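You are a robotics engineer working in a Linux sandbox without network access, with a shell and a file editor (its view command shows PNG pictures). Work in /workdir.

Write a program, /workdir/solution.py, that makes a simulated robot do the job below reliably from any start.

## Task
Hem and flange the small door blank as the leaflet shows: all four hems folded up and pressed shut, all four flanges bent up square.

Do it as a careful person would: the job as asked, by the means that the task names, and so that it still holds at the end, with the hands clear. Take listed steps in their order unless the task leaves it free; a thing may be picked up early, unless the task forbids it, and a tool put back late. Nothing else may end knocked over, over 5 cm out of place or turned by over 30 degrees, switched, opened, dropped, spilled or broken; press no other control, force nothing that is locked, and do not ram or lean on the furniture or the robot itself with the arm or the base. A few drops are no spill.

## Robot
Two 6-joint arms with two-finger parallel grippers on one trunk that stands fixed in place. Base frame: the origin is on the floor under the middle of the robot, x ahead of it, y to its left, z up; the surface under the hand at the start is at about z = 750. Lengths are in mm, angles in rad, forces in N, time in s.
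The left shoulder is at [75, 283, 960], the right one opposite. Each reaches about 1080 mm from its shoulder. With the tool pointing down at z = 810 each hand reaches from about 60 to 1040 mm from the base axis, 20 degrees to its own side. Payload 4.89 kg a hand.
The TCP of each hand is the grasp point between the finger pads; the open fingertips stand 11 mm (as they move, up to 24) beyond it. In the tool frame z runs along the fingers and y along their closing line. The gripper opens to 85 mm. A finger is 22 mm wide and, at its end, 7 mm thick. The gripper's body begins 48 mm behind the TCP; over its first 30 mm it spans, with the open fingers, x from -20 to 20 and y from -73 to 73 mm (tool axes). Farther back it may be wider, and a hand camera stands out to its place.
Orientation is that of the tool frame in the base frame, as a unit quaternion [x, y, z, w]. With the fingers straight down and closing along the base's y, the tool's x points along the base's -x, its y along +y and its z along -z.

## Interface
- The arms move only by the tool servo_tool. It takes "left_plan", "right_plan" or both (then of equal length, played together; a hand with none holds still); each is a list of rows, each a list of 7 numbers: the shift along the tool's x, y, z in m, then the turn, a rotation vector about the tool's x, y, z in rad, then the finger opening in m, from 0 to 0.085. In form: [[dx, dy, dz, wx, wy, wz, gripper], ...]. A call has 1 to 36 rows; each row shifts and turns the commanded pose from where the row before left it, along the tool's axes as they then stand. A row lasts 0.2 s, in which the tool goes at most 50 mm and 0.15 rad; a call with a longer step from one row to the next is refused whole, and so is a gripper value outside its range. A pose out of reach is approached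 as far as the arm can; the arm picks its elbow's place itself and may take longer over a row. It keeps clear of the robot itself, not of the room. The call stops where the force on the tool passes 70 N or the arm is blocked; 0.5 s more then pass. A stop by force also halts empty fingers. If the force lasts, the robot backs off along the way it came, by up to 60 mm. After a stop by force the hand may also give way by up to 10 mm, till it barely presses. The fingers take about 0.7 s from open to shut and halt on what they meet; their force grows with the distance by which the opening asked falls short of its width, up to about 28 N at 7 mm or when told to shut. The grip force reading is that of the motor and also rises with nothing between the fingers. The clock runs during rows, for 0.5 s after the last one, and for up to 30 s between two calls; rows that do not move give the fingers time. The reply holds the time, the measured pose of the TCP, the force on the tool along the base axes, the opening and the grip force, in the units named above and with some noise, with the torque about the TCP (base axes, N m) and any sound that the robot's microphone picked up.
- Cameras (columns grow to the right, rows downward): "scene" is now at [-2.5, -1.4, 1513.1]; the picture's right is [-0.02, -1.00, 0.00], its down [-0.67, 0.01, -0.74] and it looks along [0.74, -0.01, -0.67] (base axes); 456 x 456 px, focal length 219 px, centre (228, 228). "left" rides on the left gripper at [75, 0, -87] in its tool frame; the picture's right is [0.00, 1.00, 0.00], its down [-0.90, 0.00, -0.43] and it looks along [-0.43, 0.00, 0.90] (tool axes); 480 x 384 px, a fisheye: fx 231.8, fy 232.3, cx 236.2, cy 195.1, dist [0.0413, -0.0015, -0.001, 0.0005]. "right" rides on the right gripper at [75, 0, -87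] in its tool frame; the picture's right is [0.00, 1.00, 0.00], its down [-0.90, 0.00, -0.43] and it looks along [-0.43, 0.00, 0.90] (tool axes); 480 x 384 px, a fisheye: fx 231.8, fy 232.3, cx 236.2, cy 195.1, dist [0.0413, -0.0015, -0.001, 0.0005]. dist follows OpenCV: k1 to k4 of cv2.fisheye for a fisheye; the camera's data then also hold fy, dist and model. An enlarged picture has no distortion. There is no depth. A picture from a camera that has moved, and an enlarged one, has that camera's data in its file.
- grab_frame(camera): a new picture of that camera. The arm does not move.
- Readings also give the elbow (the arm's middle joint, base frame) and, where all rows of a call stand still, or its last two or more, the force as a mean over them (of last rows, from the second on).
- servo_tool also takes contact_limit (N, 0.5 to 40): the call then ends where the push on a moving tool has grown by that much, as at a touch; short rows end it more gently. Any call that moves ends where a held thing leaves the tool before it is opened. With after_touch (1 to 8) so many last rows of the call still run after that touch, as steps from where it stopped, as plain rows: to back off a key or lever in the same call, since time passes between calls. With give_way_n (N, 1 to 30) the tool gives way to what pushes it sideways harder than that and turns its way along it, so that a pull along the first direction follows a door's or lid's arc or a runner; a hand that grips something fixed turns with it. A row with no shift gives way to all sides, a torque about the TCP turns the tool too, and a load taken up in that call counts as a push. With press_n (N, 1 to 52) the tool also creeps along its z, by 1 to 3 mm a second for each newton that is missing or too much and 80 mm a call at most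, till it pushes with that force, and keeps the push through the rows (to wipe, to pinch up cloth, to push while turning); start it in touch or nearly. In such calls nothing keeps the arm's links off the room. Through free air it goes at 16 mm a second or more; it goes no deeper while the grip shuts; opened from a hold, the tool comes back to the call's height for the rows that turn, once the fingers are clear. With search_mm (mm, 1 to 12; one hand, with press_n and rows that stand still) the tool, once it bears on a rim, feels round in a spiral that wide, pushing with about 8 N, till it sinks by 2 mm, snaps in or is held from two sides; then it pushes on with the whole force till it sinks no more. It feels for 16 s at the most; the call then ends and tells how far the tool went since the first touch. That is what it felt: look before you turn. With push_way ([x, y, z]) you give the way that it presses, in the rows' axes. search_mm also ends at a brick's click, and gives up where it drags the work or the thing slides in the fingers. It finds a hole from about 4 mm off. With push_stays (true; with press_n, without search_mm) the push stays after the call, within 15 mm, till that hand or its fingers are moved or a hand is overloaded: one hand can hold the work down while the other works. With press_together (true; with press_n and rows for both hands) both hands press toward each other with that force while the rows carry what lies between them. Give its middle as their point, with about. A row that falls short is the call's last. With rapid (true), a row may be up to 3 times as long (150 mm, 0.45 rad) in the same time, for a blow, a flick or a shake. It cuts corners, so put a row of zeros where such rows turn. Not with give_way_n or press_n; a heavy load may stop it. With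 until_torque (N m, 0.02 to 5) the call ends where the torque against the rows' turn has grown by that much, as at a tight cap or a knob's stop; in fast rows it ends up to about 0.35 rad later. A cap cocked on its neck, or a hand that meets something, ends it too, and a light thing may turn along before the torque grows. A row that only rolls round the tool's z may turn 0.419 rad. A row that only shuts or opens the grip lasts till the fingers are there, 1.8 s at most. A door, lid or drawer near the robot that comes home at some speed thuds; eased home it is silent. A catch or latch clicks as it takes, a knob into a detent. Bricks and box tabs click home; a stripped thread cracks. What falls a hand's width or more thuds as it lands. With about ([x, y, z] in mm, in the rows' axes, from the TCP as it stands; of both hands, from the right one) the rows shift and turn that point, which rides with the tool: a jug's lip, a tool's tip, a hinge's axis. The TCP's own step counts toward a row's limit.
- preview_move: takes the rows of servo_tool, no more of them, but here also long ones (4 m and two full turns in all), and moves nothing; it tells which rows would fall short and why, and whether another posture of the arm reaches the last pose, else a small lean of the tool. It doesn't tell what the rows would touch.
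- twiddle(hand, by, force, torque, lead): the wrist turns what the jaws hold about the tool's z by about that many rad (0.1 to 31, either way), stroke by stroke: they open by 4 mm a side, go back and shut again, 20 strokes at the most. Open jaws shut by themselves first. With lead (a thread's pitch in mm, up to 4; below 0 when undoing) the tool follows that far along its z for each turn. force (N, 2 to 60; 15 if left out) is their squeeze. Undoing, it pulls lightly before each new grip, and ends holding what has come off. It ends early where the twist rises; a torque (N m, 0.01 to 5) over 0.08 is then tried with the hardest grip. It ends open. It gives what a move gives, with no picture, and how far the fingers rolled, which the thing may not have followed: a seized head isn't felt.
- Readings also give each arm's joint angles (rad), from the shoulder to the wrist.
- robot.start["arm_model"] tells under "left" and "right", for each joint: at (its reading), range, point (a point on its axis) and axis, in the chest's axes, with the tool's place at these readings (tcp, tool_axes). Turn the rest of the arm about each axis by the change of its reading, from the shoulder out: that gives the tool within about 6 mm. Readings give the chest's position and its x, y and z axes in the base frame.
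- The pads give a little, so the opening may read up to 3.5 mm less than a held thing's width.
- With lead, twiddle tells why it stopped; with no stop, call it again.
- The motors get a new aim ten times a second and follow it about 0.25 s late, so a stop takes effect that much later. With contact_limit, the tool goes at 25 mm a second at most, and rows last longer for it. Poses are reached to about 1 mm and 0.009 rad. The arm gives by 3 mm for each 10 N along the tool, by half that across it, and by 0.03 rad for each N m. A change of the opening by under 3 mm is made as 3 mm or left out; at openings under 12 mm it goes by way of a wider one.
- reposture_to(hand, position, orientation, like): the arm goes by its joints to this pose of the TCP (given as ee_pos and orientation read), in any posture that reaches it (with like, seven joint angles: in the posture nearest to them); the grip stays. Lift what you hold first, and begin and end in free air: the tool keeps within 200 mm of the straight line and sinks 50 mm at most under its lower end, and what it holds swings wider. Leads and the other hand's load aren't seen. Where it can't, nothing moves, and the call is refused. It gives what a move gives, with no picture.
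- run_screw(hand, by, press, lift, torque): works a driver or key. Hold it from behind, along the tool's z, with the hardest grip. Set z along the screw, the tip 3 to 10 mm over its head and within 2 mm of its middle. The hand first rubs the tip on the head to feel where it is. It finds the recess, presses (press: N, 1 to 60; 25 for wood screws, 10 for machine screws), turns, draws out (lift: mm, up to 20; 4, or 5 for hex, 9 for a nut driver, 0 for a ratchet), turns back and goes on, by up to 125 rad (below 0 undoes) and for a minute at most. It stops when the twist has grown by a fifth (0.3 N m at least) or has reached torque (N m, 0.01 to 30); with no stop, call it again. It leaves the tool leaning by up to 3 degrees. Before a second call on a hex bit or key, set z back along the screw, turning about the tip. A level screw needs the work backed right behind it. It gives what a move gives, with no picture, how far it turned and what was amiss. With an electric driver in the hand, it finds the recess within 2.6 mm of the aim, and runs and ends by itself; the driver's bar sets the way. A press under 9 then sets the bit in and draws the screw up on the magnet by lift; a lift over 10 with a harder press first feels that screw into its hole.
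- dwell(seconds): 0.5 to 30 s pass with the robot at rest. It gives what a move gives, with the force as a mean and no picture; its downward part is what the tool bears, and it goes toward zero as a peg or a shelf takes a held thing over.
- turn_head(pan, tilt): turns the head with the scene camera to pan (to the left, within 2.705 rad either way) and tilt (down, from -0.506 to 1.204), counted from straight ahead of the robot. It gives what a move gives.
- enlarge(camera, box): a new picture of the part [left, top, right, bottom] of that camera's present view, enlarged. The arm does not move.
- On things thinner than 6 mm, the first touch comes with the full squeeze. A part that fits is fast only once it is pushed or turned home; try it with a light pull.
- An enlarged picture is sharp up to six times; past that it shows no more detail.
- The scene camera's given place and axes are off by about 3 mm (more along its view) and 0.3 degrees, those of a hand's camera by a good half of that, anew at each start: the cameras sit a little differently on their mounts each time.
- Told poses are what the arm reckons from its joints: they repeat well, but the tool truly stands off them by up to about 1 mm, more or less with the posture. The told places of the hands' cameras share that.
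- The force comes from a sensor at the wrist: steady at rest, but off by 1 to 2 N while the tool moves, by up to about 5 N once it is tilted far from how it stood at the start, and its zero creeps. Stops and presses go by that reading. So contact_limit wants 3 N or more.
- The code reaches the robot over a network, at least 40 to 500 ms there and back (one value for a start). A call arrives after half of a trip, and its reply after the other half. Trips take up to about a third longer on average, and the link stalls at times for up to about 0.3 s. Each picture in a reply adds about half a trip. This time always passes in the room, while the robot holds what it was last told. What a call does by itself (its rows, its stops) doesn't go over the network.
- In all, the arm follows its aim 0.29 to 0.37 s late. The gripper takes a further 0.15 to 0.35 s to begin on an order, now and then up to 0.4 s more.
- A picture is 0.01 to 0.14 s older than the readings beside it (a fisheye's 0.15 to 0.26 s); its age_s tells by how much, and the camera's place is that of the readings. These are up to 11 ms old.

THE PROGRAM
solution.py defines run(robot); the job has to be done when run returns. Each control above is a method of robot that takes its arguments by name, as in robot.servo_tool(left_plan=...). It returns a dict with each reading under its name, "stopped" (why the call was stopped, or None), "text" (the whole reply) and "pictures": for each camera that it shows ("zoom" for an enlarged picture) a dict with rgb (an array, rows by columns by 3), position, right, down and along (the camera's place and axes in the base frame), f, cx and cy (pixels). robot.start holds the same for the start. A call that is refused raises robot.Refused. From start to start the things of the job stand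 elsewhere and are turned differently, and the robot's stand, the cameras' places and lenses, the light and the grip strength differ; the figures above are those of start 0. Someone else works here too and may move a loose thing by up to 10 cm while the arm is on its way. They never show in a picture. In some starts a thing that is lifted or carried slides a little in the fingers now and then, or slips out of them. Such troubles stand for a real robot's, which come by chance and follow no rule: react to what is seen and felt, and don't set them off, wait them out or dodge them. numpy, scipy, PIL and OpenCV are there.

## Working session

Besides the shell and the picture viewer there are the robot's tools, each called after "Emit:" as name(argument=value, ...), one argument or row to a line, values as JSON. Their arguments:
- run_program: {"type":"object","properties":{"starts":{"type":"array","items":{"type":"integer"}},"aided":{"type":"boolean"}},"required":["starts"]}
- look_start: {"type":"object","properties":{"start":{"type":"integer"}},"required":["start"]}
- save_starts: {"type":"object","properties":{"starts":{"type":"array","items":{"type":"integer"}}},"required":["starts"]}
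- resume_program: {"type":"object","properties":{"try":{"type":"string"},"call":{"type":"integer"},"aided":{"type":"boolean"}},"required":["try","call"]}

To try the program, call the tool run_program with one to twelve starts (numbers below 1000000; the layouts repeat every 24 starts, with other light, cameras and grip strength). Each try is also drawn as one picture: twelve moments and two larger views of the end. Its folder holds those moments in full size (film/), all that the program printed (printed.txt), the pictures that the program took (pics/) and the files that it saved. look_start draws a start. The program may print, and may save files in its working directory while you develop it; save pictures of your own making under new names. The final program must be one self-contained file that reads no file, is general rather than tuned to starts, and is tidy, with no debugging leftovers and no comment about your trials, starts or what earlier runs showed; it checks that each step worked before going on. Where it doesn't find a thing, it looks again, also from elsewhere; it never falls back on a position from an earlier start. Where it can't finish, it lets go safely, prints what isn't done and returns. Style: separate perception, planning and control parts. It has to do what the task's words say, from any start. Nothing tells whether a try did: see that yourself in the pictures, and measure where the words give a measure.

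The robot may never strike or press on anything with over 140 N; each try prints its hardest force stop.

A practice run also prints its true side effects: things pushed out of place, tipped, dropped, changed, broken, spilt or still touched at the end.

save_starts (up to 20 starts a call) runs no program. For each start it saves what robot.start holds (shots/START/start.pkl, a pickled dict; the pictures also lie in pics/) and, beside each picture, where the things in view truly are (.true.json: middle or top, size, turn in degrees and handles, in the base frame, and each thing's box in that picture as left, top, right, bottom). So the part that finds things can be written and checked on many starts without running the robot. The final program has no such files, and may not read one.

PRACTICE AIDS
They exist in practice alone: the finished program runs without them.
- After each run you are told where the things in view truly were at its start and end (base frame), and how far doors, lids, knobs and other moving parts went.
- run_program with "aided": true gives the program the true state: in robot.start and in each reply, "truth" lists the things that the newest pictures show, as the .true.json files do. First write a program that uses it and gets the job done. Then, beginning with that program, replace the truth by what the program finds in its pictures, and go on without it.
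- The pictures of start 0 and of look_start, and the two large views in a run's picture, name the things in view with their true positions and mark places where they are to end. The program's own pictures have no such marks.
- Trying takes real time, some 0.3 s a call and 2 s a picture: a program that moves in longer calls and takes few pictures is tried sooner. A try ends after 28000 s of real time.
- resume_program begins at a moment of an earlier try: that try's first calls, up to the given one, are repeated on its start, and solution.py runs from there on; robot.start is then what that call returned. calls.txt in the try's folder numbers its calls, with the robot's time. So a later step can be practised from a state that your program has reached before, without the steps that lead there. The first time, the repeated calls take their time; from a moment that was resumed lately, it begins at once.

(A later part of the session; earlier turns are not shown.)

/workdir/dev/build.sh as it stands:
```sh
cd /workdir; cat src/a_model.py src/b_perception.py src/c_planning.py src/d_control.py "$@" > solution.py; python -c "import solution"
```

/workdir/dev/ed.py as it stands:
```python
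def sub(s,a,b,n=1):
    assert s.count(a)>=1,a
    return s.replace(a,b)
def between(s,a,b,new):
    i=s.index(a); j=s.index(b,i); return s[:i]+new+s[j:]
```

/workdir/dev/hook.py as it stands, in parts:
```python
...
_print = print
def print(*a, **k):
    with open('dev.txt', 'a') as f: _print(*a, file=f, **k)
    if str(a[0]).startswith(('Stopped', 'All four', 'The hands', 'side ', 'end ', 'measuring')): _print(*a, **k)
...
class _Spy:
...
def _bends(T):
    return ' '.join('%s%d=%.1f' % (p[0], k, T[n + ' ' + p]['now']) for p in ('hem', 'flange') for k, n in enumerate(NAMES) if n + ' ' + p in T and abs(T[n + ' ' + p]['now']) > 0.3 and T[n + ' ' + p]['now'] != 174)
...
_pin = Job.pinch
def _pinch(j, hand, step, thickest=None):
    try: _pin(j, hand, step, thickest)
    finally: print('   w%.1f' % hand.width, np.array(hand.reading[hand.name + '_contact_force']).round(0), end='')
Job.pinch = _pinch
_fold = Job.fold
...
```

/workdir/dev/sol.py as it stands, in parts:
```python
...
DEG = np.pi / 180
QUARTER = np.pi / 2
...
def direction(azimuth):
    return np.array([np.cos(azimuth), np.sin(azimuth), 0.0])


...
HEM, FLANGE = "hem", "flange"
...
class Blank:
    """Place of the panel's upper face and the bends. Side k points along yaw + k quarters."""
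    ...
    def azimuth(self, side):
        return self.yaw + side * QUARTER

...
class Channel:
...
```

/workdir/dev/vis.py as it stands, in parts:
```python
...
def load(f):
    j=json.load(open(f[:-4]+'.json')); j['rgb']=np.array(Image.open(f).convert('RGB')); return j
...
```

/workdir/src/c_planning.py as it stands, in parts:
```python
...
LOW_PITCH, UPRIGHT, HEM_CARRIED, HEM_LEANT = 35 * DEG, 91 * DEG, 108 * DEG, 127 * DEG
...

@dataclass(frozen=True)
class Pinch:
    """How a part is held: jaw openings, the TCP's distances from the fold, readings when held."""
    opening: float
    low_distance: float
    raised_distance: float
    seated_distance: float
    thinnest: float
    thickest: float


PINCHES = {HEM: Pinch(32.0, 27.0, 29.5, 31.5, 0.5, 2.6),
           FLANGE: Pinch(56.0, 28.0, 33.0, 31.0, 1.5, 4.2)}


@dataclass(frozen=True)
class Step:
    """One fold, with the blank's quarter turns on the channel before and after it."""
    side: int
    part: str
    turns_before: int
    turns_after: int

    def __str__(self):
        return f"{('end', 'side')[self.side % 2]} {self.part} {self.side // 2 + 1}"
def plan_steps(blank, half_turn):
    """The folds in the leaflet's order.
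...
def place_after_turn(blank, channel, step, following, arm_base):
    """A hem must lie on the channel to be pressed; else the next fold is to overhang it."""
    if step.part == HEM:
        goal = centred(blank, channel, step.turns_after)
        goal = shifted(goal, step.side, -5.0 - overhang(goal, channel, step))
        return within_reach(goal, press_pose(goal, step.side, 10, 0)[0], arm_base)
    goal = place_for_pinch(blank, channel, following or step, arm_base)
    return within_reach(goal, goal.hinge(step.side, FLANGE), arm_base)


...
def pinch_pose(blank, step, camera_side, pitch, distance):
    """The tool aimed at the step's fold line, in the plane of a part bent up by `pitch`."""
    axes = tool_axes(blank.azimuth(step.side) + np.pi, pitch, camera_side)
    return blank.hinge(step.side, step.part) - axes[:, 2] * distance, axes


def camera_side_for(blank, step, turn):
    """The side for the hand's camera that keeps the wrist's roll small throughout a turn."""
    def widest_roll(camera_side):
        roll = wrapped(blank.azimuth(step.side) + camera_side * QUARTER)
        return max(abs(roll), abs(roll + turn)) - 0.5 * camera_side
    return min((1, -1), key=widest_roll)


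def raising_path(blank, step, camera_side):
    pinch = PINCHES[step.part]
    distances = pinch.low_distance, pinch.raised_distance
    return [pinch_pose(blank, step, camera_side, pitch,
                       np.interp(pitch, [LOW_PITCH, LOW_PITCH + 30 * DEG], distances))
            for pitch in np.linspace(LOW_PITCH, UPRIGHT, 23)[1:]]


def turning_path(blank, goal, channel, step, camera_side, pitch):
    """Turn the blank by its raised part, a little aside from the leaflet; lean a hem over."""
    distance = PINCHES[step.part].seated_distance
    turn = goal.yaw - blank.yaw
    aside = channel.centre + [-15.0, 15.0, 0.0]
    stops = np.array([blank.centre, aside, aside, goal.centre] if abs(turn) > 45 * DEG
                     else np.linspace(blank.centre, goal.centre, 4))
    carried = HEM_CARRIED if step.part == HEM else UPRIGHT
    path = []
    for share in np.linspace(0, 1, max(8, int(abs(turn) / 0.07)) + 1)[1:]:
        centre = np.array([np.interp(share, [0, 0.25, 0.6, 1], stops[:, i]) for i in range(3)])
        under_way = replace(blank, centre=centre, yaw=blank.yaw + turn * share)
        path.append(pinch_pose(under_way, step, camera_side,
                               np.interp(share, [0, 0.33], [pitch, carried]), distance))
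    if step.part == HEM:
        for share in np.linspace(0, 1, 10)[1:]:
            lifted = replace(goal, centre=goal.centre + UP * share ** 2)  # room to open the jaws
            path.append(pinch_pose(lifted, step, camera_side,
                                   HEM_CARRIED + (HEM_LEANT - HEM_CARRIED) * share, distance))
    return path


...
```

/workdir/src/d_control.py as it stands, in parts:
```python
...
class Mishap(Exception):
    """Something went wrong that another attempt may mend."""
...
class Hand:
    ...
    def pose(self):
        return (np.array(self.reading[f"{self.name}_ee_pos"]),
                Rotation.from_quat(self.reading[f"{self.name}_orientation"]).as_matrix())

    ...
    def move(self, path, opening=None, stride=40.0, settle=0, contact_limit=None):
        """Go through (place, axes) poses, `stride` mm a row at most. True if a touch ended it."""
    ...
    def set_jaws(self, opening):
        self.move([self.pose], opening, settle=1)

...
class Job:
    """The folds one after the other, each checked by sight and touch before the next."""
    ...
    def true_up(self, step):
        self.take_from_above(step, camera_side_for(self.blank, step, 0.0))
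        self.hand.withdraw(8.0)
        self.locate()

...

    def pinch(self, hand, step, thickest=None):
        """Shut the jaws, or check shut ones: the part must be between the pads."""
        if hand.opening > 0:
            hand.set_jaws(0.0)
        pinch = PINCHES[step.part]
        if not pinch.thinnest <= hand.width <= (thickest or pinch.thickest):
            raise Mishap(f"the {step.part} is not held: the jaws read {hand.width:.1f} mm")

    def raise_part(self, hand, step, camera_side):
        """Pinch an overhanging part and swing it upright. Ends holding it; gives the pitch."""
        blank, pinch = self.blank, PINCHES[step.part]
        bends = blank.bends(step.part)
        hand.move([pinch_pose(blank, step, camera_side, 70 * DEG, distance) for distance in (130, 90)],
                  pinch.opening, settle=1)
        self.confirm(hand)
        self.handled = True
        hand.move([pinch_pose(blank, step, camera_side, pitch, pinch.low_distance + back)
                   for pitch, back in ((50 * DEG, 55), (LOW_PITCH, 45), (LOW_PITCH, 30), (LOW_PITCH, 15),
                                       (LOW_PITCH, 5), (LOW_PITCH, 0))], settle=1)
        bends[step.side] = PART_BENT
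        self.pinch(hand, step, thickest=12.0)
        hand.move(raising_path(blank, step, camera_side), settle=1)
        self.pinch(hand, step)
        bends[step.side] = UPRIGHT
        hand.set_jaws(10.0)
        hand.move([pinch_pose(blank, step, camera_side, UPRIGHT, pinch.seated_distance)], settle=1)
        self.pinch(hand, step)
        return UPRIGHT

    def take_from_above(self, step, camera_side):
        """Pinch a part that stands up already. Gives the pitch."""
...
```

```bash
cd /workdir && cat > dev/resume.py <<'EOF'

def resumed(robot, run_name, n, ndone):
    import re
    spy = _Spy(robot); spy.n = n
    st = dict(pickle.load(open('/workdir/shots/%d/start.pkl' % (int(run_name.split('start')[1]) % 24 % 12), 'rb'))); st.update(robot.start); spy.start = st
    job = Job(spy)
    log = pickle.load(open('/workdir/runs/%s/log.pkl' % run_name, 'rb'))
    cal = [e for e in log if e['kind'] == 'cal'][-1]
    e = [e for e in log if e['n'] <= n + 1][-1]
    job.hand = job.right if 'CAL right' in open('/workdir/runs/%s/dev.txt' % run_name).read() else job.left
    job.hand.mount = cal['mount']
    job.channel = Channel(cal['centre'], cal['yaw'])
    job.steps = plan_steps(Blank(cal['centre'], cal['yaw']), -2 if job.hand is job.left else 2)
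    job.done = job.steps[:ndone]
    job.blank = Blank(e['centre'], e['yaw'], e['flange'], e['hem'])
    return job
EOF
cat > dev/x2.py <<'EOF'
def run(robot):
    job = resumed(robot, '018_start10', 120, 4)
    hand, blank, step = job.hand, job.blank, job.steps[4]
    cs = camera_side_for(blank, step, -QUARTER); pinch = PINCHES[FLANGE]
    def show(t):
        r = hand.reading
        job.robot.grab_frame(camera='scene')
        _print(t, 'w', r['left_width'], 'g', r['left_grip_force'], 'F', r['left_contact_force'], 'T', r['left_torque'], _bends(job.robot.T))
    hand.move([pinch_pose(blank, step, cs, 70 * DEG, d) for d in (130, 90)], pinch.opening, settle=1)
    hand.move([pinch_pose(blank, step, cs, pitch, pinch.low_distance + back)
                   for pitch, back in ((50 * DEG, 55), (LOW_PITCH, 45), (LOW_PITCH, 30), (LOW_PITCH, 15), (LOW_PITCH, 5), (LOW_PITCH, 0))], settle=1)
    show('in')
    hand.set_jaws(0.0); show('shut')
    p0 = 35
    for p, d in ((50, 30.5), (65, 33), (55, 33), (45, 33), (40, 33), (65, 33), (80, 33), (91, 33), (85,33), (91,33), (94,33)):
        hand.move([pinch_pose(blank, step, cs, q * DEG, d) for q in np.linspace(p0, p, max(2, abs(p - p0) // 3 + 1))[1:]], settle=1); p0 = p
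        show('p%d' % p)
    hand.set_jaws(12.0); show('open')
EOF
sh dev/build.sh dev/hook.py dev/resume.py dev/x2.py
```

```text
(no output)
```

Emit:
resume_program(
  try="018_start10",
  call=120,
  aided=true,
)

```text
start 10: the program ran to its end; ended at 283 s after 29 calls; force stops 0; side effects: none; picture: runs/019_start10/film.png
truly, at the start (base frame, mm): left side hem of the small door blank middle [643.0, 101.0, 826.0], turned to -0.0 degrees (shut 0.0, open 90.0); left side flange of the small door blank middle [646.0, 79.0, 826.0], turned to -0.0 degrees (shut 0.0, open 90.0); lock end hem of the small door blank middle [539.0, -16.0, 826.0], turned to -0.0 degrees (shut 0.0, open 90.0); lock end flange of the small door blank middle [560.0, -13.0, 826.0], turned to -0.0 degrees (shut 0.0, open 90.0); small door blank middle [655.0, -2.0, 826.0], turned -83.0 degrees; right side hem of the small door blank middle [667.0, -105.0, 826.0], turned to -0.0 degrees (shut 0.0, open 90.0); cotton rag middle [691.0, 266.0, 765.0], its own corners [[686.0, 326.0, 751.0], [788.0, 282.0, 755.0], [724.0, 208.0, 761.0], [571.0, 303.0, 751.0]], 36% lying open; right side flange of the small door blank middle [665.0, -83.0, 826.0], turned to -0.0 degrees (shut 0.0, open 90.0); channel offcut middle [655.0, -2.0, 787.0], turned -83.0 degrees; hinge end flange of the small door blank middle [750.0, 9.0, 826.0], turned to -0.0 degrees (shut 0.0, open 90.0); hinge end hem of the small door blank middle [772.0, 12.0, 826.0], turned to -0.0 degrees (shut 0.0, open 90.0); leaflet middle [818.0, -348.0, 883.0], turned -109.0 degrees
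truly, at the end (base frame, mm): right side hem of the small door blank middle [647.0, 67.0, 846.0], turned to 174.0 degrees (shut 0.0, open 90.0); right side flange of the small door blank middle [647.0, 68.0, 839.0], turned to 92.3 degrees (shut 0.0, open 90.0); small door blank middle [655.0, 1.0, 826.0], turned 97.0 degrees; channel offcut middle [655.0, -2.0, 787.0], turned -83.0 degrees; hinge end flange of the small door blank middle [560.0, -10.0, 826.0], turned to -0.0 degrees (shut 0.0, open 90.0); lock end flange of the small door blank middle [751.0, 13.0, 826.0], turned to -0.0 degrees (shut 0.0, open 90.0); hinge end hem of the small door blank middle [553.0, -11.0, 826.0], turned to 174.0 degrees (shut 0.0, open 90.0); lock end hem of the small door blank middle [758.0, 14.0, 826.0], turned to 174.0 degrees (shut 0.0, open 90.0); left side flange of the small door blank middle [665.0, -80.0, 826.0], turned to -0.0 degrees (shut 0.0, open 90.0); left side hem of the small door blank middle [666.0, -87.0, 826.0], turned to 174.0 degrees (shut 0.0, open 90.0); cotton rag middle [691.0, 266.0, 765.0], its own corners [[686.0, 326.0, 751.0], [788.0, 282.0, 755.0], [724.0, 208.0, 761.0], [571.0, 303.0, 751.0]], 36% lying open; left side hem of the fourth blank middle [1023.0, 38.0, 754.0], turned to -0.0 degrees (shut 0.0, open 90.0); left side hem of the seventh blank middle [1033.0, -29.0, 758.0], turned to -0.0 degrees (shut 0.0, open 90.0); left side flange of the fourth blank middle [1048.0, 22.0, 754.0], turned to -0.0 degrees (shut 0.0, open 90.0); left side flange of the seventh blank middle [1060.0, -40.0, 758.0], turned to -0.0 degrees (shut 0.0, open 90.0); leaflet middle [818.0, -348.0, 883.0], turned -109.0 degrees
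truly, parts that move: left side hem of the small door blank turns from 0 (shut) to 90 (open) degrees: -0 at the start, -0 to 174 on the way, 174 at the end; left side flange of the small door blank turns from 0 (shut) to 90 (open) degrees: -0 at the start, -0 to 0.1 on the way, -0 at the end; lock end hem of the small door blank turns from 0 (shut) to 90 (open) degrees: -0 at the start, -0 to 174 on the way, 174 at the end; lock end flange of the small door blank turns from 0 (shut) to 90 (open) degrees: -0 at the start, -0.1 to 0.1 on the way, -0 at the end; right side hem of the small door blank turns from 0 (shut) to 90 (open) degrees: -0 at the start, -0 to 174 on the way, 174 at the end; right side flange of the small door blank turns from 0 (shut) to 90 (open) degrees: -0 at the start, -0 to 92.3 on the way, 92.3 at the end; hinge end flange of the small door blank turns from 0 (shut) to 90 (open) degrees: -0 at the start, -0 to 0.1 on the way, -0 at the end; hinge end hem of the small door blank turns from 0 (shut) to 90 (open) degrees: -0 at the start, -0 to 174 on the way, 174 at the end
in w 56.2 g 0.0 F [0.8, -0.1, -0.4] T [-0.07, 0.13, -0.12] 
shut w 8.0 g 22.1 F [0.9, 0.2, 0.9] T [-0.35, 0.09, -0.14] f3=10.4
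p50 w 7.6 g 21.4 F [0.2, -0.3, 1.0] T [-0.26, -0.04, -0.05] f3=27.8
p65 w 7.2 g 21.4 F [0.3, 0.1, 1.1] T [-0.28, 0.13, -0.08] f3=44.4
p55 w 5.3 g 19.7 F [0.4, -0.4, 0.9] T [-0.26, 0.03, -0.05] f3=44.6
p45 w 2.3 g 17.0 F [0.7, -1.3, 3.0] T [-0.05, 0.18, -0.17] f3=44.6
p40 w 2.7 g 16.7 F [-0.1, 0.0, 4.7] T [-0.04, 0.08, -0.09] f3=44.6
p65 w 4.2 g 17.6 F [0.3, 0.0, 0.7] T [-0.28, 0.07, -0.08] f3=59.4
p80 w 3.4 g 17.6 F [0.1, 0.8, 1.5] T [-0.31, 0.07, 0.01] f3=75.6
p91 w 3.4 g 17.4 F [0.1, 0.6, 2.6] T [-0.32, -0.08, 0.01] f3=87.1
p85 w 2.7 g 21.5 F [0.3, -0.9, 2.8] T [0.02, -0.06, -0.01] f3=87.3
p91 w 2.7 g 16.7 F [0.2, 0.3, 0.7] T [-0.25, 0.0, 0.02] f3=88.9
p94 w 2.7 g 16.9 F [-0.4, 0.6, 3.8] T [-0.25, 0.02, 0.04] f3=92.2
open w 12.2 g 0.1 F [0.5, 0.3, -0.1] T [-0.06, 0.06, 0.05] f3=92.3
```

```bash
cd /workdir && cat > dev/e9.py <<'EOF'
import sys; sys.path.insert(0,'dev')
from ed import *
p='src/c_planning.py'; s=open(p).read()
s=between(s,"@dataclass(frozen=True)\nclass Pinch:","@dataclass(frozen=True)\nclass Step:",'''@dataclass(frozen=True)
class Pinch:
    """How a part is held."""
    opening: float  # of the jaws on the way in
    low_distance: float  # from the TCP to the fold line when the part is taken,
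    raised_distance: float  # while it is raised
    seated_distance: float  # and while the blank is turned by it
    snug_width: float  # what the jaws read on the part when it lies flat between the pads
    lever: float  # how much of the part is between the pads
    tolerance: float  # how far it may trail the tool

    def holds(self, width):
        return 0.45 * self.snug_width < width < 12.0

    def lag(self, width):
        """How far the part trails the tool, from how far it has pried the jaws apart."""
        return max(0.0, width - self.snug_width) / self.lever


PINCHES = {HEM: Pinch(32.0, 27.0, 29.5, 31.5, 1.2, 9.0, 5 * DEG),
           FLANGE: Pinch(56.0, 28.0, 33.0, 31.0, 2.6, 14.5, 1.5 * DEG)}


''')
s=sub(s,'''def turning_path(''','''def swinging_path(blank, step, camera_side, start, end, distance):
    pitches = np.linspace(start, end, int(abs(end - start) / (2.5 * DEG)) + 2)[1:]
    return [pinch_pose(blank, step, camera_side, pitch, distance) for pitch in pitches]


def turning_path(''')
open(p,'w').write(s)

p='src/d_control.py'; s=open(p).read()
s=between(s,"    def pinch(self","    def raise_part(",'''    def pinch(self, hand, step):
        """Shut the jaws, or check shut ones: the part must be between the pads."""
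        if hand.opening > 0:
            hand.set_jaws(0.0)
        if not PINCHES[step.part].holds(hand.width):
            raise Mishap(f"the {step.part} is not held: the jaws read {hand.width:.1f} mm")

    def bend_home(self, hand, step, camera_side, aim, distance):
        """Bring a held part to the pitch `aim`, at which the tool stands.

        A stiff part pries the jaws apart and trails the tool. Easing off lets them shut
        again; what lag is left after that is made up by going on in small steps.
        """
        pinch, pitch = PINCHES[step.part], aim

        def swing_to(end):
            hand.move(swinging_path(self.blank, step, camera_side, pitch, end, distance), settle=2)
            self.pinch(hand, step)
            return end

        self.pinch(hand, step)
        if pinch.lag(hand.width) > 5 * DEG:
            pitch = swing_to(aim - pinch.lag(hand.width) - 3 * DEG)
            pitch = swing_to(aim)
        for _ in range(6):
            short = aim - pitch + pinch.lag(hand.width)
            if short < pinch.tolerance:
                break
            pitch = swing_to(pitch + min(short, 4 * DEG))
        if pitch != aim:
            swing_to(aim)

''')
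s=sub(s,'''        self.pinch(hand, step, thickest=12.0)
        hand.move(raising_path(blank, step, camera_side), settle=1)
        self.pinch(hand, step)
''','''        self.pinch(hand, step)
        hand.move(raising_path(blank, step, camera_side), settle=1)
        self.bend_home(hand, step, camera_side, UPRIGHT, pinch.raised_distance)
''')
s=sub(s,'''        if step.part == HEM:
            self.blank.hem[step.side] = HEM_LEANT
''','''        if step.part == HEM:
            self.bend_home(hand, step, camera_side, HEM_LEANT, PINCHES[HEM].seated_distance)
            self.blank.hem[step.side] = HEM_LEANT
''')
s=sub(s,'''        self.take_from_above(step, camera_side_for(self.blank, step, 0.0))
''','''        camera_side = camera_side_for(self.blank, step, 0.0)
        self.take_from_above(step, camera_side)
        self.bend_home(self.hand, step, camera_side, UPRIGHT, PINCHES[FLANGE].seated_distance)
''')
open(p,'w').write(s)

p='dev/hook.py'; s=open(p).read()
s=between(s,"def _pinch(","Job.pinch = ",'''def _pinch(j, hand, step):
    try: _pin(j, hand, step)
    finally:
        r = hand.reading; ax = hand.pose[1]
        print('  w%.1f [p%.0f g%.0f F%.0f T%.2f]' % (hand.width, np.arctan2(-ax[2, 2], ax[:, 2] @ -direction(j.blank.azimuth(step.side))) / DEG, r[hand.name + '_grip_force'], r[hand.name + '_contact_force'][2], np.array(r[hand.name + '_torque']) @ ax[:, 0]), end='')
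''')
open(p,'w').write(s)
EOF
python dev/e9.py && sh dev/build.sh dev/hook.py
```

```text
(no output)
```

Emit:
run_program(
  starts=[10,1,2,9,11,34],
  aided=true,
)

```text
start 10: the program ran to its end; ended at 419 s after 196 calls; force stops 0; side effects: none; picture: runs/020_start10/film.png
truly, at the start (base frame, mm): left side hem of the small door blank middle [643.0, 101.0, 826.0], turned to -0.0 degrees (shut 0.0, open 90.0); left side flange of the small door blank middle [646.0, 79.0, 826.0], turned to -0.0 degrees (shut 0.0, open 90.0); lock end hem of the small door blank middle [539.0, -16.0, 826.0], turned to -0.0 degrees (shut 0.0, open 90.0); lock end flange of the small door blank middle [560.0, -13.0, 826.0], turned to -0.0 degrees (shut 0.0, open 90.0); small door blank middle [655.0, -2.0, 826.0], turned -83.0 degrees; right side hem of the small door blank middle [667.0, -105.0, 826.0], turned to -0.0 degrees (shut 0.0, open 90.0); cotton rag middle [691.0, 266.0, 765.0], its own corners [[686.0, 326.0, 751.0], [788.0, 282.0, 755.0], [724.0, 208.0, 761.0], [571.0, 303.0, 751.0]], 36% lying open; right side flange of the small door blank middle [665.0, -83.0, 826.0], turned to -0.0 degrees (shut 0.0, open 90.0); channel offcut middle [655.0, -2.0, 787.0], turned -83.0 degrees; hinge end flange of the small door blank middle [750.0, 9.0, 826.0], turned to -0.0 degrees (shut 0.0, open 90.0); hinge end hem of the small door blank middle [772.0, 12.0, 826.0], turned to -0.0 degrees (shut 0.0, open 90.0); leaflet middle [818.0, -348.0, 883.0], turned -109.0 degrees
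truly, at the end (base frame, mm): 
truly, parts that move: left side hem of the small door blank turns from 0 (shut) to 90 (open) degrees: -0 at the start, -0 to 174 on the way, 174 at the end; left side flange of the small door blank turns from 0 (shut) to 90 (open) degrees: -0 at the start, -0.1 to 89.8 on the way, 89.8 at the end; lock end hem of the small door blank turns from 0 (shut) to 90 (open) degrees: -0 at the start, -0 to 174 on the way, 174 at the end; lock end flange of the small door blank turns from 0 (shut) to 90 (open) degrees: -0 at the start, -0.2 to 89.4 on the way, 89.4 at the end; right side hem of the small door blank turns from 0 (shut) to 90 (open) degrees: -0 at the start, -0 to 174 on the way, 174 at the end; right side flange of the small door blank turns from 0 (shut) to 90 (open) degrees: -0 at the start, -0.1 to 89.5 on the way, 89.5 at the end; hinge end flange of the small door blank turns from 0 (shut) to 90 (open) degrees: -0 at the start, -0 to 90.5 on the way, 90.5 at the end; hinge end hem of the small door blank turns from 0 (shut) to 90 (open) degrees: -0 at the start, -0 to 174 on the way, 174 at the end
All four hems are shut and all four flanges are square.

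start 1: the program ran to its end; ended at 389 s after 185 calls; force stops 0; side effects: none; picture: runs/020_start1/film.png
truly, at the start (base frame, mm): lock end hem of the small door blank middle [636.0, 75.0, 826.0], turned to -0.0 degrees (shut 0.0, open 90.0); right side hem of the small door blank middle [754.0, -27.0, 826.0], turned to -0.0 degrees (shut 0.0, open 90.0); lock end flange of the small door blank middle [657.0, 75.0, 826.0], turned to -0.0 degrees (shut 0.0, open 90.0); right side flange of the small door blank middle [754.0, -6.0, 826.0], turned to -0.0 degrees (shut 0.0, open 90.0); small door blank middle [753.0, 76.0, 826.0], turned -89.0 degrees; left side hem of the small door blank middle [752.0, 180.0, 826.0], turned to -0.0 degrees (shut 0.0, open 90.0); left side flange of the small door blank middle [752.0, 158.0, 826.0], turned to -0.0 degrees (shut 0.0, open 90.0); channel offcut middle [753.0, 76.0, 787.0], turned -89.0 degrees; leaflet middle [871.0, -354.0, 883.0], turned -106.0 degrees
truly, at the end (base frame, mm): 
truly, parts that move: lock end hem of the small door blank turns from 0 (shut) to 90 (open) degrees: -0 at the start, -0 to 174 on the way, 174 at the end; right side hem of the small door blank turns from 0 (shut) to 90 (open) degrees: -0 at the start, -0 to 174 on the way, 174 at the end; lock end flange of the small door blank turns from 0 (shut) to 90 (open) degrees: -0 at the start, -0.3 to 90.5 on the way, 90.5 at the end; right side flange of the small door blank turns from 0 (shut) to 90 (open) degrees: -0 at the start, -0.1 to 90.6 on the way, 90.6 at the end; left side hem of the small door blank turns from 0 (shut) to 90 (open) degrees: -0 at the start, -0 to 174 on the way, 174 at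 the end; left side flange of the small door blank turns from 0 (shut) to 90 (open) degrees: -0 at the start, -0.2 to 90.5 on the way, 90.4 at the end; hinge end flange of the small door blank turns from 0 (shut) to 90 (open) degrees: -0 at the start, -0.1 to 90.6 on the way, 90.6 at the end; hinge end hem of the small door blank turns from 0 (shut) to 90 (open) degrees: -0 at the start, -0 to 174 on the way, 174 at the end
All four hems are shut and all four flanges are square.

start 2: the program ran to its end; ended at 473 s after 185 calls; force stops 0; side effects: none; picture: runs/020_start2/film.png
truly, at the start (base frame, mm): right side hem of the small door blank middle [745.0, 33.0, 826.0], turned to -0.0 degrees (shut 0.0, open 90.0); left side hem of the small door blank middle [735.0, 239.0, 826.0], turned to -0.0 degrees (shut 0.0, open 90.0); lock end hem of the small door blank middle [623.0, 130.0, 826.0], turned to -0.0 degrees (shut 0.0, open 90.0); right side flange of the small door blank middle [744.0, 54.0, 826.0], turned to -0.0 degrees (shut 0.0, open 90.0); lock end flange of the small door blank middle [645.0, 131.0, 826.0], turned to -0.0 degrees (shut 0.0, open 90.0); left side flange of the small door blank middle [736.0, 218.0, 826.0], turned to -0.0 degrees (shut 0.0, open 90.0); cotton rag middle [795.0, 401.0, 765.0], its own corners [[794.0, 461.0, 751.0], [892.0, 410.0, 755.0], [823.0, 341.0, 761.0], [677.0, 446.0, 751.0]], 36% lying open; small door blank middle [740.0, 136.0, 826.0], turned -87.0 degrees; channel offcut middle [740.0, 136.0, 787.0], turned -87.0 degrees
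truly, at the end (base frame, mm): 
truly, parts that move: right side hem of the small door blank turns from 0 (shut) to 90 (open) degrees: -0 at the start, -0 to 174 on the way, 174 at the end; left side hem of the small door blank turns from 0 (shut) to 90 (open) degrees: -0 at the start, -0 to 174 on the way, 174 at the end; lock end hem of the small door blank turns from 0 (shut) to 90 (open) degrees: -0 at the start, -0 to 174 on the way, 174 at the end; right side flange of the small door blank turns from 0 (shut) to 90 (open) degrees: -0 at the start, -0.2 to 90.5 on the way, 90.4 at the end; lock end flange of the small door blank turns from 0 (shut) to 90 (open) degrees: -0 at the start, -0.3 to 90.6 on the way, 90.6 at the end; left side flange of the small door blank turns from 0 (shut) to 90 (open) degrees: -0 at the start, -0.1 to 90.5 on the way, 90.4 at the end; hinge end flange of the small door blank turns from 0 (shut) to 90 (open) degrees: -0 at the start, -0.1 to 90.7 on the way, 90.4 at the end; hinge end hem of the small door blank turns from 0 (shut) to 90 (open) degrees: -0 at the start, -0 to 174 on the way, 174 at the end
All four hems are shut and all four flanges are square.

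start 9: the program ran to its end; ended at 432 s after 185 calls; force stops 0; side effects: none; picture: runs/020_start9/film.png
truly, at the start (base frame, mm): lock end hem of the small door blank middle [646.0, 61.0, 826.0], turned to -0.0 degrees (shut 0.0, open 90.0); lock end flange of the small door blank middle [667.0, 63.0, 826.0], turned to -0.0 degrees (shut 0.0, open 90.0); right side hem of the small door blank middle [774.0, -28.0, 826.0], turned to -0.0 degrees (shut 0.0, open 90.0); right side flange of the small door blank middle [771.0, -7.0, 826.0], turned to -0.0 degrees (shut 0.0, open 90.0); small door blank middle [762.0, 74.0, 826.0], turned -83.0 degrees; left side hem of the small door blank middle [750.0, 177.0, 826.0], turned to -0.0 degrees (shut 0.0, open 90.0); channel offcut middle [762.0, 74.0, 787.0], turned -83.0 degrees; left side flange of the small door blank middle [752.0, 156.0, 826.0], turned to -0.0 degrees (shut 0.0, open 90.0)
truly, at the end (base frame, mm): 
truly, parts that move: lock end hem of the small door blank turns from 0 (shut) to 90 (open) degrees: -0 at the start, -0 to 174 on the way, 174 at the end; lock end flange of the small door blank turns from 0 (shut) to 90 (open) degrees: -0 at the start, -0.2 to 89.6 on the way, 89.6 at the end; right side hem of the small door blank turns from 0 (shut) to 90 (open) degrees: -0 at the start, -0 to 174 on the way, 174 at the end; right side flange of the small door blank turns from 0 (shut) to 90 (open) degrees: -0 at the start, -0 to 89.9 on the way, 89.9 at the end; left side hem of the small door blank turns from 0 (shut) to 90 (open) degrees: -0 at the start, -0 to 174 on the way, 174 at the end; left side flange of the small door blank turns from 0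 (shut) to 90 (open) degrees: -0 at the start, -0.2 to 90.3 on the way, 90.3 at the end; hinge end flange of the small door blank turns from 0 (shut) to 90 (open) degrees: -0 at the start, -0.2 to 89.9 on the way, 89.9 at the end; hinge end hem of the small door blank turns from 0 (shut) to 90 (open) degrees: -0 at the start, -0 to 174 on the way, 174 at the end
All four hems are shut and all four flanges are square.

start 11: the program ran to its end; ended at 451 s after 205 calls; force stops 0; side effects: none; picture: runs/020_start11/film.png
truly, at the start (base frame, mm): left side hem of the small door blank middle [770.0, 254.0, 826.0], turned to -0.0 degrees (shut 0.0, open 90.0); cotton rag middle [829.0, 416.0, 765.0], its own corners [[828.0, 476.0, 751.0], [926.0, 425.0, 755.0], [858.0, 356.0, 761.0], [711.0, 460.0, 751.0]], 36% lying open; left side flange of the small door blank middle [772.0, 232.0, 826.0], turned to -0.0 degrees (shut 0.0, open 90.0); lock end hem of the small door blank middle [659.0, 144.0, 826.0], turned to -0.0 degrees (shut 0.0, open 90.0); right side hem of the small door blank middle [782.0, 47.0, 826.0], turned to -0.0 degrees (shut 0.0, open 90.0); lock end flange of the small door blank middle [680.0, 145.0, 826.0], turned to -0.0 degrees (shut 0.0, open 90.0); right side flange of the small door blank middle [781.0, 69.0, 826.0], turned to -0.0 degrees (shut 0.0, open 90.0)
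truly, at the end (base frame, mm): 
truly, parts that move: left side hem of the small door blank turns from 0 (shut) to 90 (open) degrees: -0 at the start, -0 to 174 on the way, 174 at the end; left side flange of the small door blank turns from 0 (shut) to 90 (open) degrees: -0 at the start, -0 to 90 on the way, 90 at the end; lock end hem of the small door blank turns from 0 (shut) to 90 (open) degrees: -0 at the start, -0 to 174 on the way, 174 at the end; right side hem of the small door blank turns from 0 (shut) to 90 (open) degrees: -0 at the start, -0 to 174 on the way, 174 at the end; lock end flange of the small door blank turns from 0 (shut) to 90 (open) degrees: -0 at the start, -0.1 to 90.2 on the way, 90.2 at the end; right side flange of the small door blank turns from 0 (shut) to 90 (open) degrees: -0 at the start, -0 to 90 on the way, 90 at the end; hinge end flange of the small door blank turns from 0 (shut) to 90 (open) degrees: -0 at the start, -0.1 to 90.2 on the way, 90.2 at the end; hinge end hem of the small door blank turns from 0 (shut) to 90 (open) degrees: -0 at the start, -0 to 174 on the way, 174 at the end
All four hems are shut and all four flanges are square.

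start 34: the program ran to its end; ended at 426 s after 207 calls; force stops 0; side effects: none; picture: runs/020_start34/film.png
truly, at the start (base frame, mm): left side hem of the small door blank middle [643.0, 101.0, 826.0], turned to -0.0 degrees (shut 0.0, open 90.0); left side flange of the small door blank middle [646.0, 79.0, 826.0], turned to -0.0 degrees (shut 0.0, open 90.0); cotton rag middle [691.0, 266.0, 765.0], its own corners [[686.0, 326.0, 751.0], [788.0, 282.0, 755.0], [724.0, 208.0, 761.0], [571.0, 303.0, 751.0]], 36% lying open; right side hem of the small door blank middle [667.0, -105.0, 826.0], turned to -0.0 degrees (shut 0.0, open 90.0); small door blank middle [655.0, -2.0, 826.0], turned -83.0 degrees; right side flange of the small door blank middle [665.0, -83.0, 826.0], turned to -0.0 degrees (shut 0.0, open 90.0); lock end hem of the small door blank middle [539.0, -16.0, 826.0], turned to -0.0 degrees (shut 0.0, open 90.0); lock end flange of the small door blank middle [560.0, -13.0, 826.0], turned to -0.0 degrees (shut 0.0, open 90.0); channel offcut middle [655.0, -2.0, 787.0], turned -83.0 degrees; hinge end flange of the small door blank middle [750.0, 9.0, 826.0], turned to -0.0 degrees (shut 0.0, open 90.0); hinge end hem of the small door blank middle [772.0, 12.0, 826.0], turned to -0.0 degrees (shut 0.0, open 90.0); leaflet middle [818.0, -348.0, 883.0], turned -109.0 degrees
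truly, at the end (base frame, mm): 
truly, parts that move: left side hem of the small door blank turns from 0 (shut) to 90 (open) degrees: -0 at the start, -0 to 174 on the way, 174 at the end; left side flange of the small door blank turns from 0 (shut) to 90 (open) degrees: -0 at the start, -0 to 91.1 on the way, 91 at the end; right side hem of the small door blank turns from 0 (shut) to 90 (open) degrees: -0 at the start, -0 to 174 on the way, 174 at the end; right side flange of the small door blank turns from 0 (shut) to 90 (open) degrees: -0 at the start, -0.1 to 92.9 on the way, 92.8 at the end; lock end hem of the small door blank turns from 0 (shut) to 90 (open) degrees: -0 at the start, -0 to 174 on the way, 174 at the end; lock end flange of the small door blank turns from 0 (shut) to 90 (open) degrees: -0 at the start, -0.1 to 91.3 on the way, 91.2 at the end; hinge end flange of the small door blank turns from 0 (shut) to 90 (open) degrees: -0 at the start, -0 to 91.9 on the way, 91.7 at the end; hinge end hem of the small door blank turns from 0 (shut) to 90 (open) degrees: -0 at the start, -0 to 174 on the way, 174 at the end
All four hems are shut and all four flanges are square.
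```

```bash
cd /workdir && for s in 34 11; do echo "--- $s"; sed -e 's/ ch \[.*//; s/LOC.*err/err/' runs/020_start$s/dev.txt | grep -E "^  w|INSPECT|CAL|NOTE" | cut -c1-330; done; for s in 10 1 2 9; do echo "--- $s"; sed -e 's/ ch \[.*//; s/LOC.*err/err/' runs/020_start$s/dev.txt | grep -E "^  w|INSPECT|CAL|NOTE" | sed -n '1p;3p;7p;10p' | cut -c1-300; done; grep -h "sh0" runs/020*/dev.txt | grep -o "sh0.[0-9]*" | sort | head -5; grep -h CONF runs/020*/dev.txt runs/018*/dev.txt | awk '{print $NF}' | sort | head -5
```

```text
--- 34
CAL left [656.1  -2.5 825.6] err [ 0.7 -0.5] -0.3 [1.6 0.6 0.4] [-0.4  0.4  0. ]
  w1.6 [p35 g15 F1 T0.24]  w1.6 [p91 g14 F3 T0.14]  w1.1 [p91 g14 F-0 T0.08]  w1.6 [p127 g14 F2 T0.20]  w1.6 [p127 g14 F2 T0.20] #31 t59 err [ 1.1 -0.3] -0.2 h1=121.7
  w1.6 [p35 g14 F4 T0.03]  w1.6 [p91 g14 F-0 T0.14]  w1.1 [p91 g14 F-0 T0.05]  w1.6 [p127 g14 F1 T0.13]  w1.6 [p127 g14 F1 T0.13] #54 t111 err [ 0.6 -0.4] -0.1 h3=122.1
  w1.6 [p35 g14 F1 T0.23]  w1.6 [p91 g14 F0 T0.20]  w1.1 [p91 g14 F-0 T0.15]  w1.6 [p127 g14 F2 T0.20]  w1.6 [p127 g14 F2 T0.20] #76 t156 err [ 1.1 -0.4] -0.2 h0=122.7
  w1.6 [p35 g14 F4 T0.10]  w1.6 [p91 g14 F0 T0.14]  w1.1 [p91 g14 F-0 T0.12]  w1.6 [p127 g14 F2 T0.19]  w1.6 [p127 g14 F2 T0.19] #106 t219 err [ 0.9 -0.1] -0.1 h2=122.0
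  w8.4 [p34 g21 F0 T0.39]  w7.3 [p91 g20 F1 T0.21]  w2.7 [p70 g21 F2 T-0.11]  w3.5 [p91 g17 F4 T0.29]  w4.1 [p95 g17 F3 T0.34]  w3.5 [p97 g16 F2 T0.30]  w2.7 [p91 g21 F0 T-0.00]  w2.7 [p91 g21 F0 T-0.08]  w2.7 [p91 g21 F0 T-0.07] #140 t282 err [ 1.  -0.2] -0.3 f3=92.8
  w8.9 [p35 g20 F2 T-0.25]  w8.4 [p91 g21 F1 T-0.26]  w2.7 [p65 g21 F4 T0.07]  w4.3 [p91 g17 F3 T-0.27]  w4.3 [p95 g18 F3 T-0.26]  w4.3 [p98 g18 F2 T-0.27]  w2.7 [p91 g16 F3 T-0.00]  w2.7 [p91 g16 F-0 T0.15]  w2.7 [p91 g16 F-0 T0.02] #159 t324 err [ 0.9 -0.8] -0.4 f1=91.0 f3=92.8
  w7.6 [p35 g21 F3 T0.22]  w6.5 [p91 g20 F1 T0.25]  w2.7 [p73 g21 F0 T-0.11]  w3.5 [p90 g17 F1 T0.30]  w4.1 [p95 g17 F0 T0.23]  w3.5 [p97 g17 F0 T0.20]  w2.7 [p91 g17 F-0 T-0.05]  w2.7 [p91 g20 F0 T-0.05]  w2.7 [p91 g21 F0 T-0.02] #179 t371 err [ 0.6 -0.5] -0.1 f0=91.7 f1=91.0 f3=92.8
  w8.1 [p35 g21 F2 T-0.32]  w6.8 [p91 g21 F1 T-0.31]  w2.7 [p72 g21 F1 T0.12]  w4.1 [p90 g18 F0 T-0.28]  w4.1 [p95 g17 F2 T-0.25]  w4.1 [p97 g17 F0 T-0.26]  w2.7 [p91 g15 F-1 T0.07]  w2.7 [p91 g16 F1 T0.06]  w2.7 [p91 g16 F0 T0.10] #200 t413 err [1.2 0.3] -0.1 f0=91.7 f1=91.0 f2=91.2 f3=92.8
INSPECT [93.  91.9 92.1 93.1] 0.87 err [ 0.8 -0.5] -0.0 f0=91.7 f1=91.0 f2=91.2 f3=92.8
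--- 11
CAL left [776.4 150.2 824.8] err [ 0.4 -0.5] -0.1 [-0.8 -0.6  2.7] [-0.  -1.  -0.6]
  w1.6 [p35 g13 F2 T0.06]  w1.6 [p91 g13 F1 T0.07]  w1.3 [p91 g14 F1 T0.11]  w1.6 [p127 g14 F2 T-0.03]  w1.6 [p127 g14 F2 T-0.03] #31 t64 err [1.  0.7] -0.2 h1=122.0
  w1.3 [p35 g14 F5 T0.15]  w1.3 [p91 g14 F0 T0.05]  w1.3 [p91 g13 F1 T0.02]  w1.6 [p127 g13 F2 T-0.07]  w1.6 [p127 g13 F2 T-0.07] #54 t119 err [ 1.  -0.2] -0.1 h3=121.5
  w1.9 [p35 g14 F3 T-0.00]  w1.6 [p91 g13 F4 T0.04]  w1.6 [p91 g13 F1 T-0.03]  w1.6 [p127 g14 F2 T-0.07]  w1.6 [p127 g14 F2 T-0.07] #76 t166 err [0.8 0.5] -0.0 h0=121.8
  w1.6 [p35 g13 F6 T0.10]  w1.6 [p91 g13 F0 T0.14]  w1.3 [p91 g13 F0 T0.02]  w1.6 [p127 g14 F4 T-0.07]  w1.6 [p127 g14 F4 T-0.07] #106 t233 err [1.1 0.5] 0.0 h2=121.2
  w8.0 [p34 g20 F2 T0.11]  w7.0 [p91 g20 F2 T0.23]  w2.9 [p71 g19 F0 T-0.19]  w4.5 [p90 g17 F1 T0.19]  w4.8 [p95 g17 F1 T0.17]  w4.8 [p99 g17 F1 T0.18]  w2.9 [p91 g15 F1 T0.06]  w2.6 [p91 g15 F1 T0.00]  w2.6 [p91 g14 F0 T-0.00] #140 t301 err [0.7 0.5] -0.1 f3=90.0
  w7.7 [p34 g20 F4 T-0.24]  w7.0 [p91 g20 F1 T-0.28]  w2.9 [p71 g20 F2 T-0.13]  w4.5 [p91 g17 F2 T-0.29]  w4.8 [p95 g17 F1 T-0.18]  w4.8 [p99 g17 F2 T-0.21]  w2.9 [p91 g15 F1 T-0.11]  w2.6 [p91 g15 F0 T-0.09]  w2.9 [p91 g15 F3 T-0.04] #159 t344 err [ 0.7 -0.1] -0.1 f1=90.0 f3=90.0
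  w7.0 [p35 g20 F3 T0.28]  w6.4 [p91 g19 F1 T0.24]  w2.9 [p74 g20 F0 T0.03]  w4.5 [p90 g17 F1 T0.23]  w4.8 [p95 g17 F0 T0.17]  w4.8 [p99 g17 F1 T0.10]  w2.6 [p91 g15 F0 T0.03]  w2.6 [p91 g15 F0 T0.12]  w2.9 [p91 g15 F1 T-0.01] #179 t394 err [ 0.5 -0. ] -0.2 f0=90.2 f1=90.0 f3=90.0
  w8.3 [p34 g20 F3 T-0.28]  w8.0 [p91 g20 F1 T-0.27]  w2.9 [p67 g20 F1 T-0.13]  w4.8 [p91 g17 F1 T-0.20]  w4.8 [p95 g17 F1 T-0.14]  w4.8 [p99 g17 F2 T-0.12]  w2.9 [p91 g15 F0 T-0.10]  w2.6 [p91 g15 F0 T-0.00]  w2.6 [p91 g15 F0 T-0.04] #198 t436 err [ 0.4 -0.2] 0.1 f0=90.2 f1=90.0 f2=90.2 f3=90.0
INSPECT [91.5 90.5 91.1 90.4] 0.86 err [ 0.3 -0.3] 0.1 f0=90.2 f1=90.0 f2=90.2 f3=90.0
--- 10
CAL left [655.4  -2.7 825.6] err [ 0.  -0.3] 0.1 [1.1 0.9 2.8] [-1.   0.6  0.2]
  w1.5 [p35 g15 F3 T0.00]  w1.5 [p91 g15 F3 T0.06]  w1.1 [p91 g15 F0 T0.00]  w1.5 [p127 g15 F0 T0.22]  w1.5 [p127 g15 F0 T0.22] #54 t114 err [ 0.2 -0.2] 0.1 h3=122.4
  w7.2 [p35 g22 F1 T-0.19]  w6.1 [p91 g21 F1 T-0.23]  w2.7 [p75 g22 F-0 T0.12]  w2.7 [p90 g17 F1 T-0.13]  w2.7 [p90 g17 F1 T-0.22]  w2.7 [p91 g16 F1 T-0.06] #153 t320 err [-0.3  0.1] 0.0 f1=89.8 f3=89.5
INSPECT [91.1 90.  89.9 90.4] 0.87 err [ 0.2 -0. ] -0.1 f0=90.5 f1=89.8 f2=89.4 f3=89.5
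--- 1
CAL left [754.1  76.7 825.7] err [1.1 0.7] 0.1 [ 0.2 -1.2 -0.6] [ 0.4  0.  -0. ]
  w1.2 [p35 g32 F2 T0.35]  w1.2 [p91 g31 F4 T0.09]  w1.2 [p91 g32 F-0 T0.05]  w1.2 [p127 g32 F-1 T-0.10]  w1.2 [p127 g32 F-1 T-0.10] #54 t113 err [1.5 1.6] -0.0 h3=124.3
  w2.8 [p34 g33 F5 T-0.57]  w2.8 [p91 g33 F6 T-0.23]  w2.8 [p91 g33 F0 T-0.15]  w2.8 [p91 g33 F-2 T0.19] #149 t306 err [1.6 0.2] -0.0 f1=90.4 f3=90.6
INSPECT [93.5 91.7 91.  92.5] 0.81 err [1.4 0.4] -0.2 f0=90.6 f1=90.4 f2=90.5 f3=90.6
--- 2
CAL left [739.9 136.  825.7] err [-0.3  0. ] 0.3 [ 0.4  2.  -0. ] [-1.  -0.5 -0.4]
  w1.2 [p35 g26 F3 T0.19]  w1.2 [p91 g26 F0 T-0.02]  w1.2 [p91 g26 F0 T0.00]  w1.2 [p127 g26 F1 T0.05]  w1.2 [p127 g26 F1 T0.05] #54 t136 err [0.5 1. ] 0.2 h3=123.8
  w2.7 [p34 g28 F7 T-0.51]  w2.7 [p92 g27 F5 T-0.18]  w2.7 [p92 g28 F0 T-0.18]  w2.7 [p91 g27 F-1 T-0.04] #149 t375 err [0.  0.7] 0.3 f1=90.4 f3=90.4
INSPECT [91.5 91.8 91.8 91.2] 0.88 err [-0.1  0.8] 0.2 f0=90.4 f1=90.4 f2=90.6 f3=90.4
--- 9
CAL left [762.3  73.2 825.7] err [ 0.3 -1.3] 0.0 [1.2 0.7 0.9] [-0.5  0.6  0.2]
  w1.1 [p35 g17 F4 T-0.11]  w1.1 [p91 g17 F-0 T0.08]  w1.1 [p91 g17 F0 T0.12]  w1.5 [p127 g17 F1 T0.11]  w1.5 [p127 g17 F1 T0.11] #54 t124 err [-0.2 -0.1] -0.2 h3=122.4
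  w6.8 [p34 g24 F2 T-0.20]  w2.7 [p91 g20 F2 T-0.26]  w2.7 [p91 g19 F2 T-0.17]  w2.7 [p91 g19 F4 T-0.02] #149 t341 err [ 0.5 -0.8] -0.0 f1=90.3 f3=89.9
INSPECT [90.8 91.3 91.4 90.2] 0.83 err [ 0.3 -0.5] -0.2 f0=89.9 f1=90.3 f2=89.6 f3=89.9
sh0.62
sh0.65
sh0.65
sh0.65
sh0.66
0.56
0.60
0.61
0.62
0.64
```

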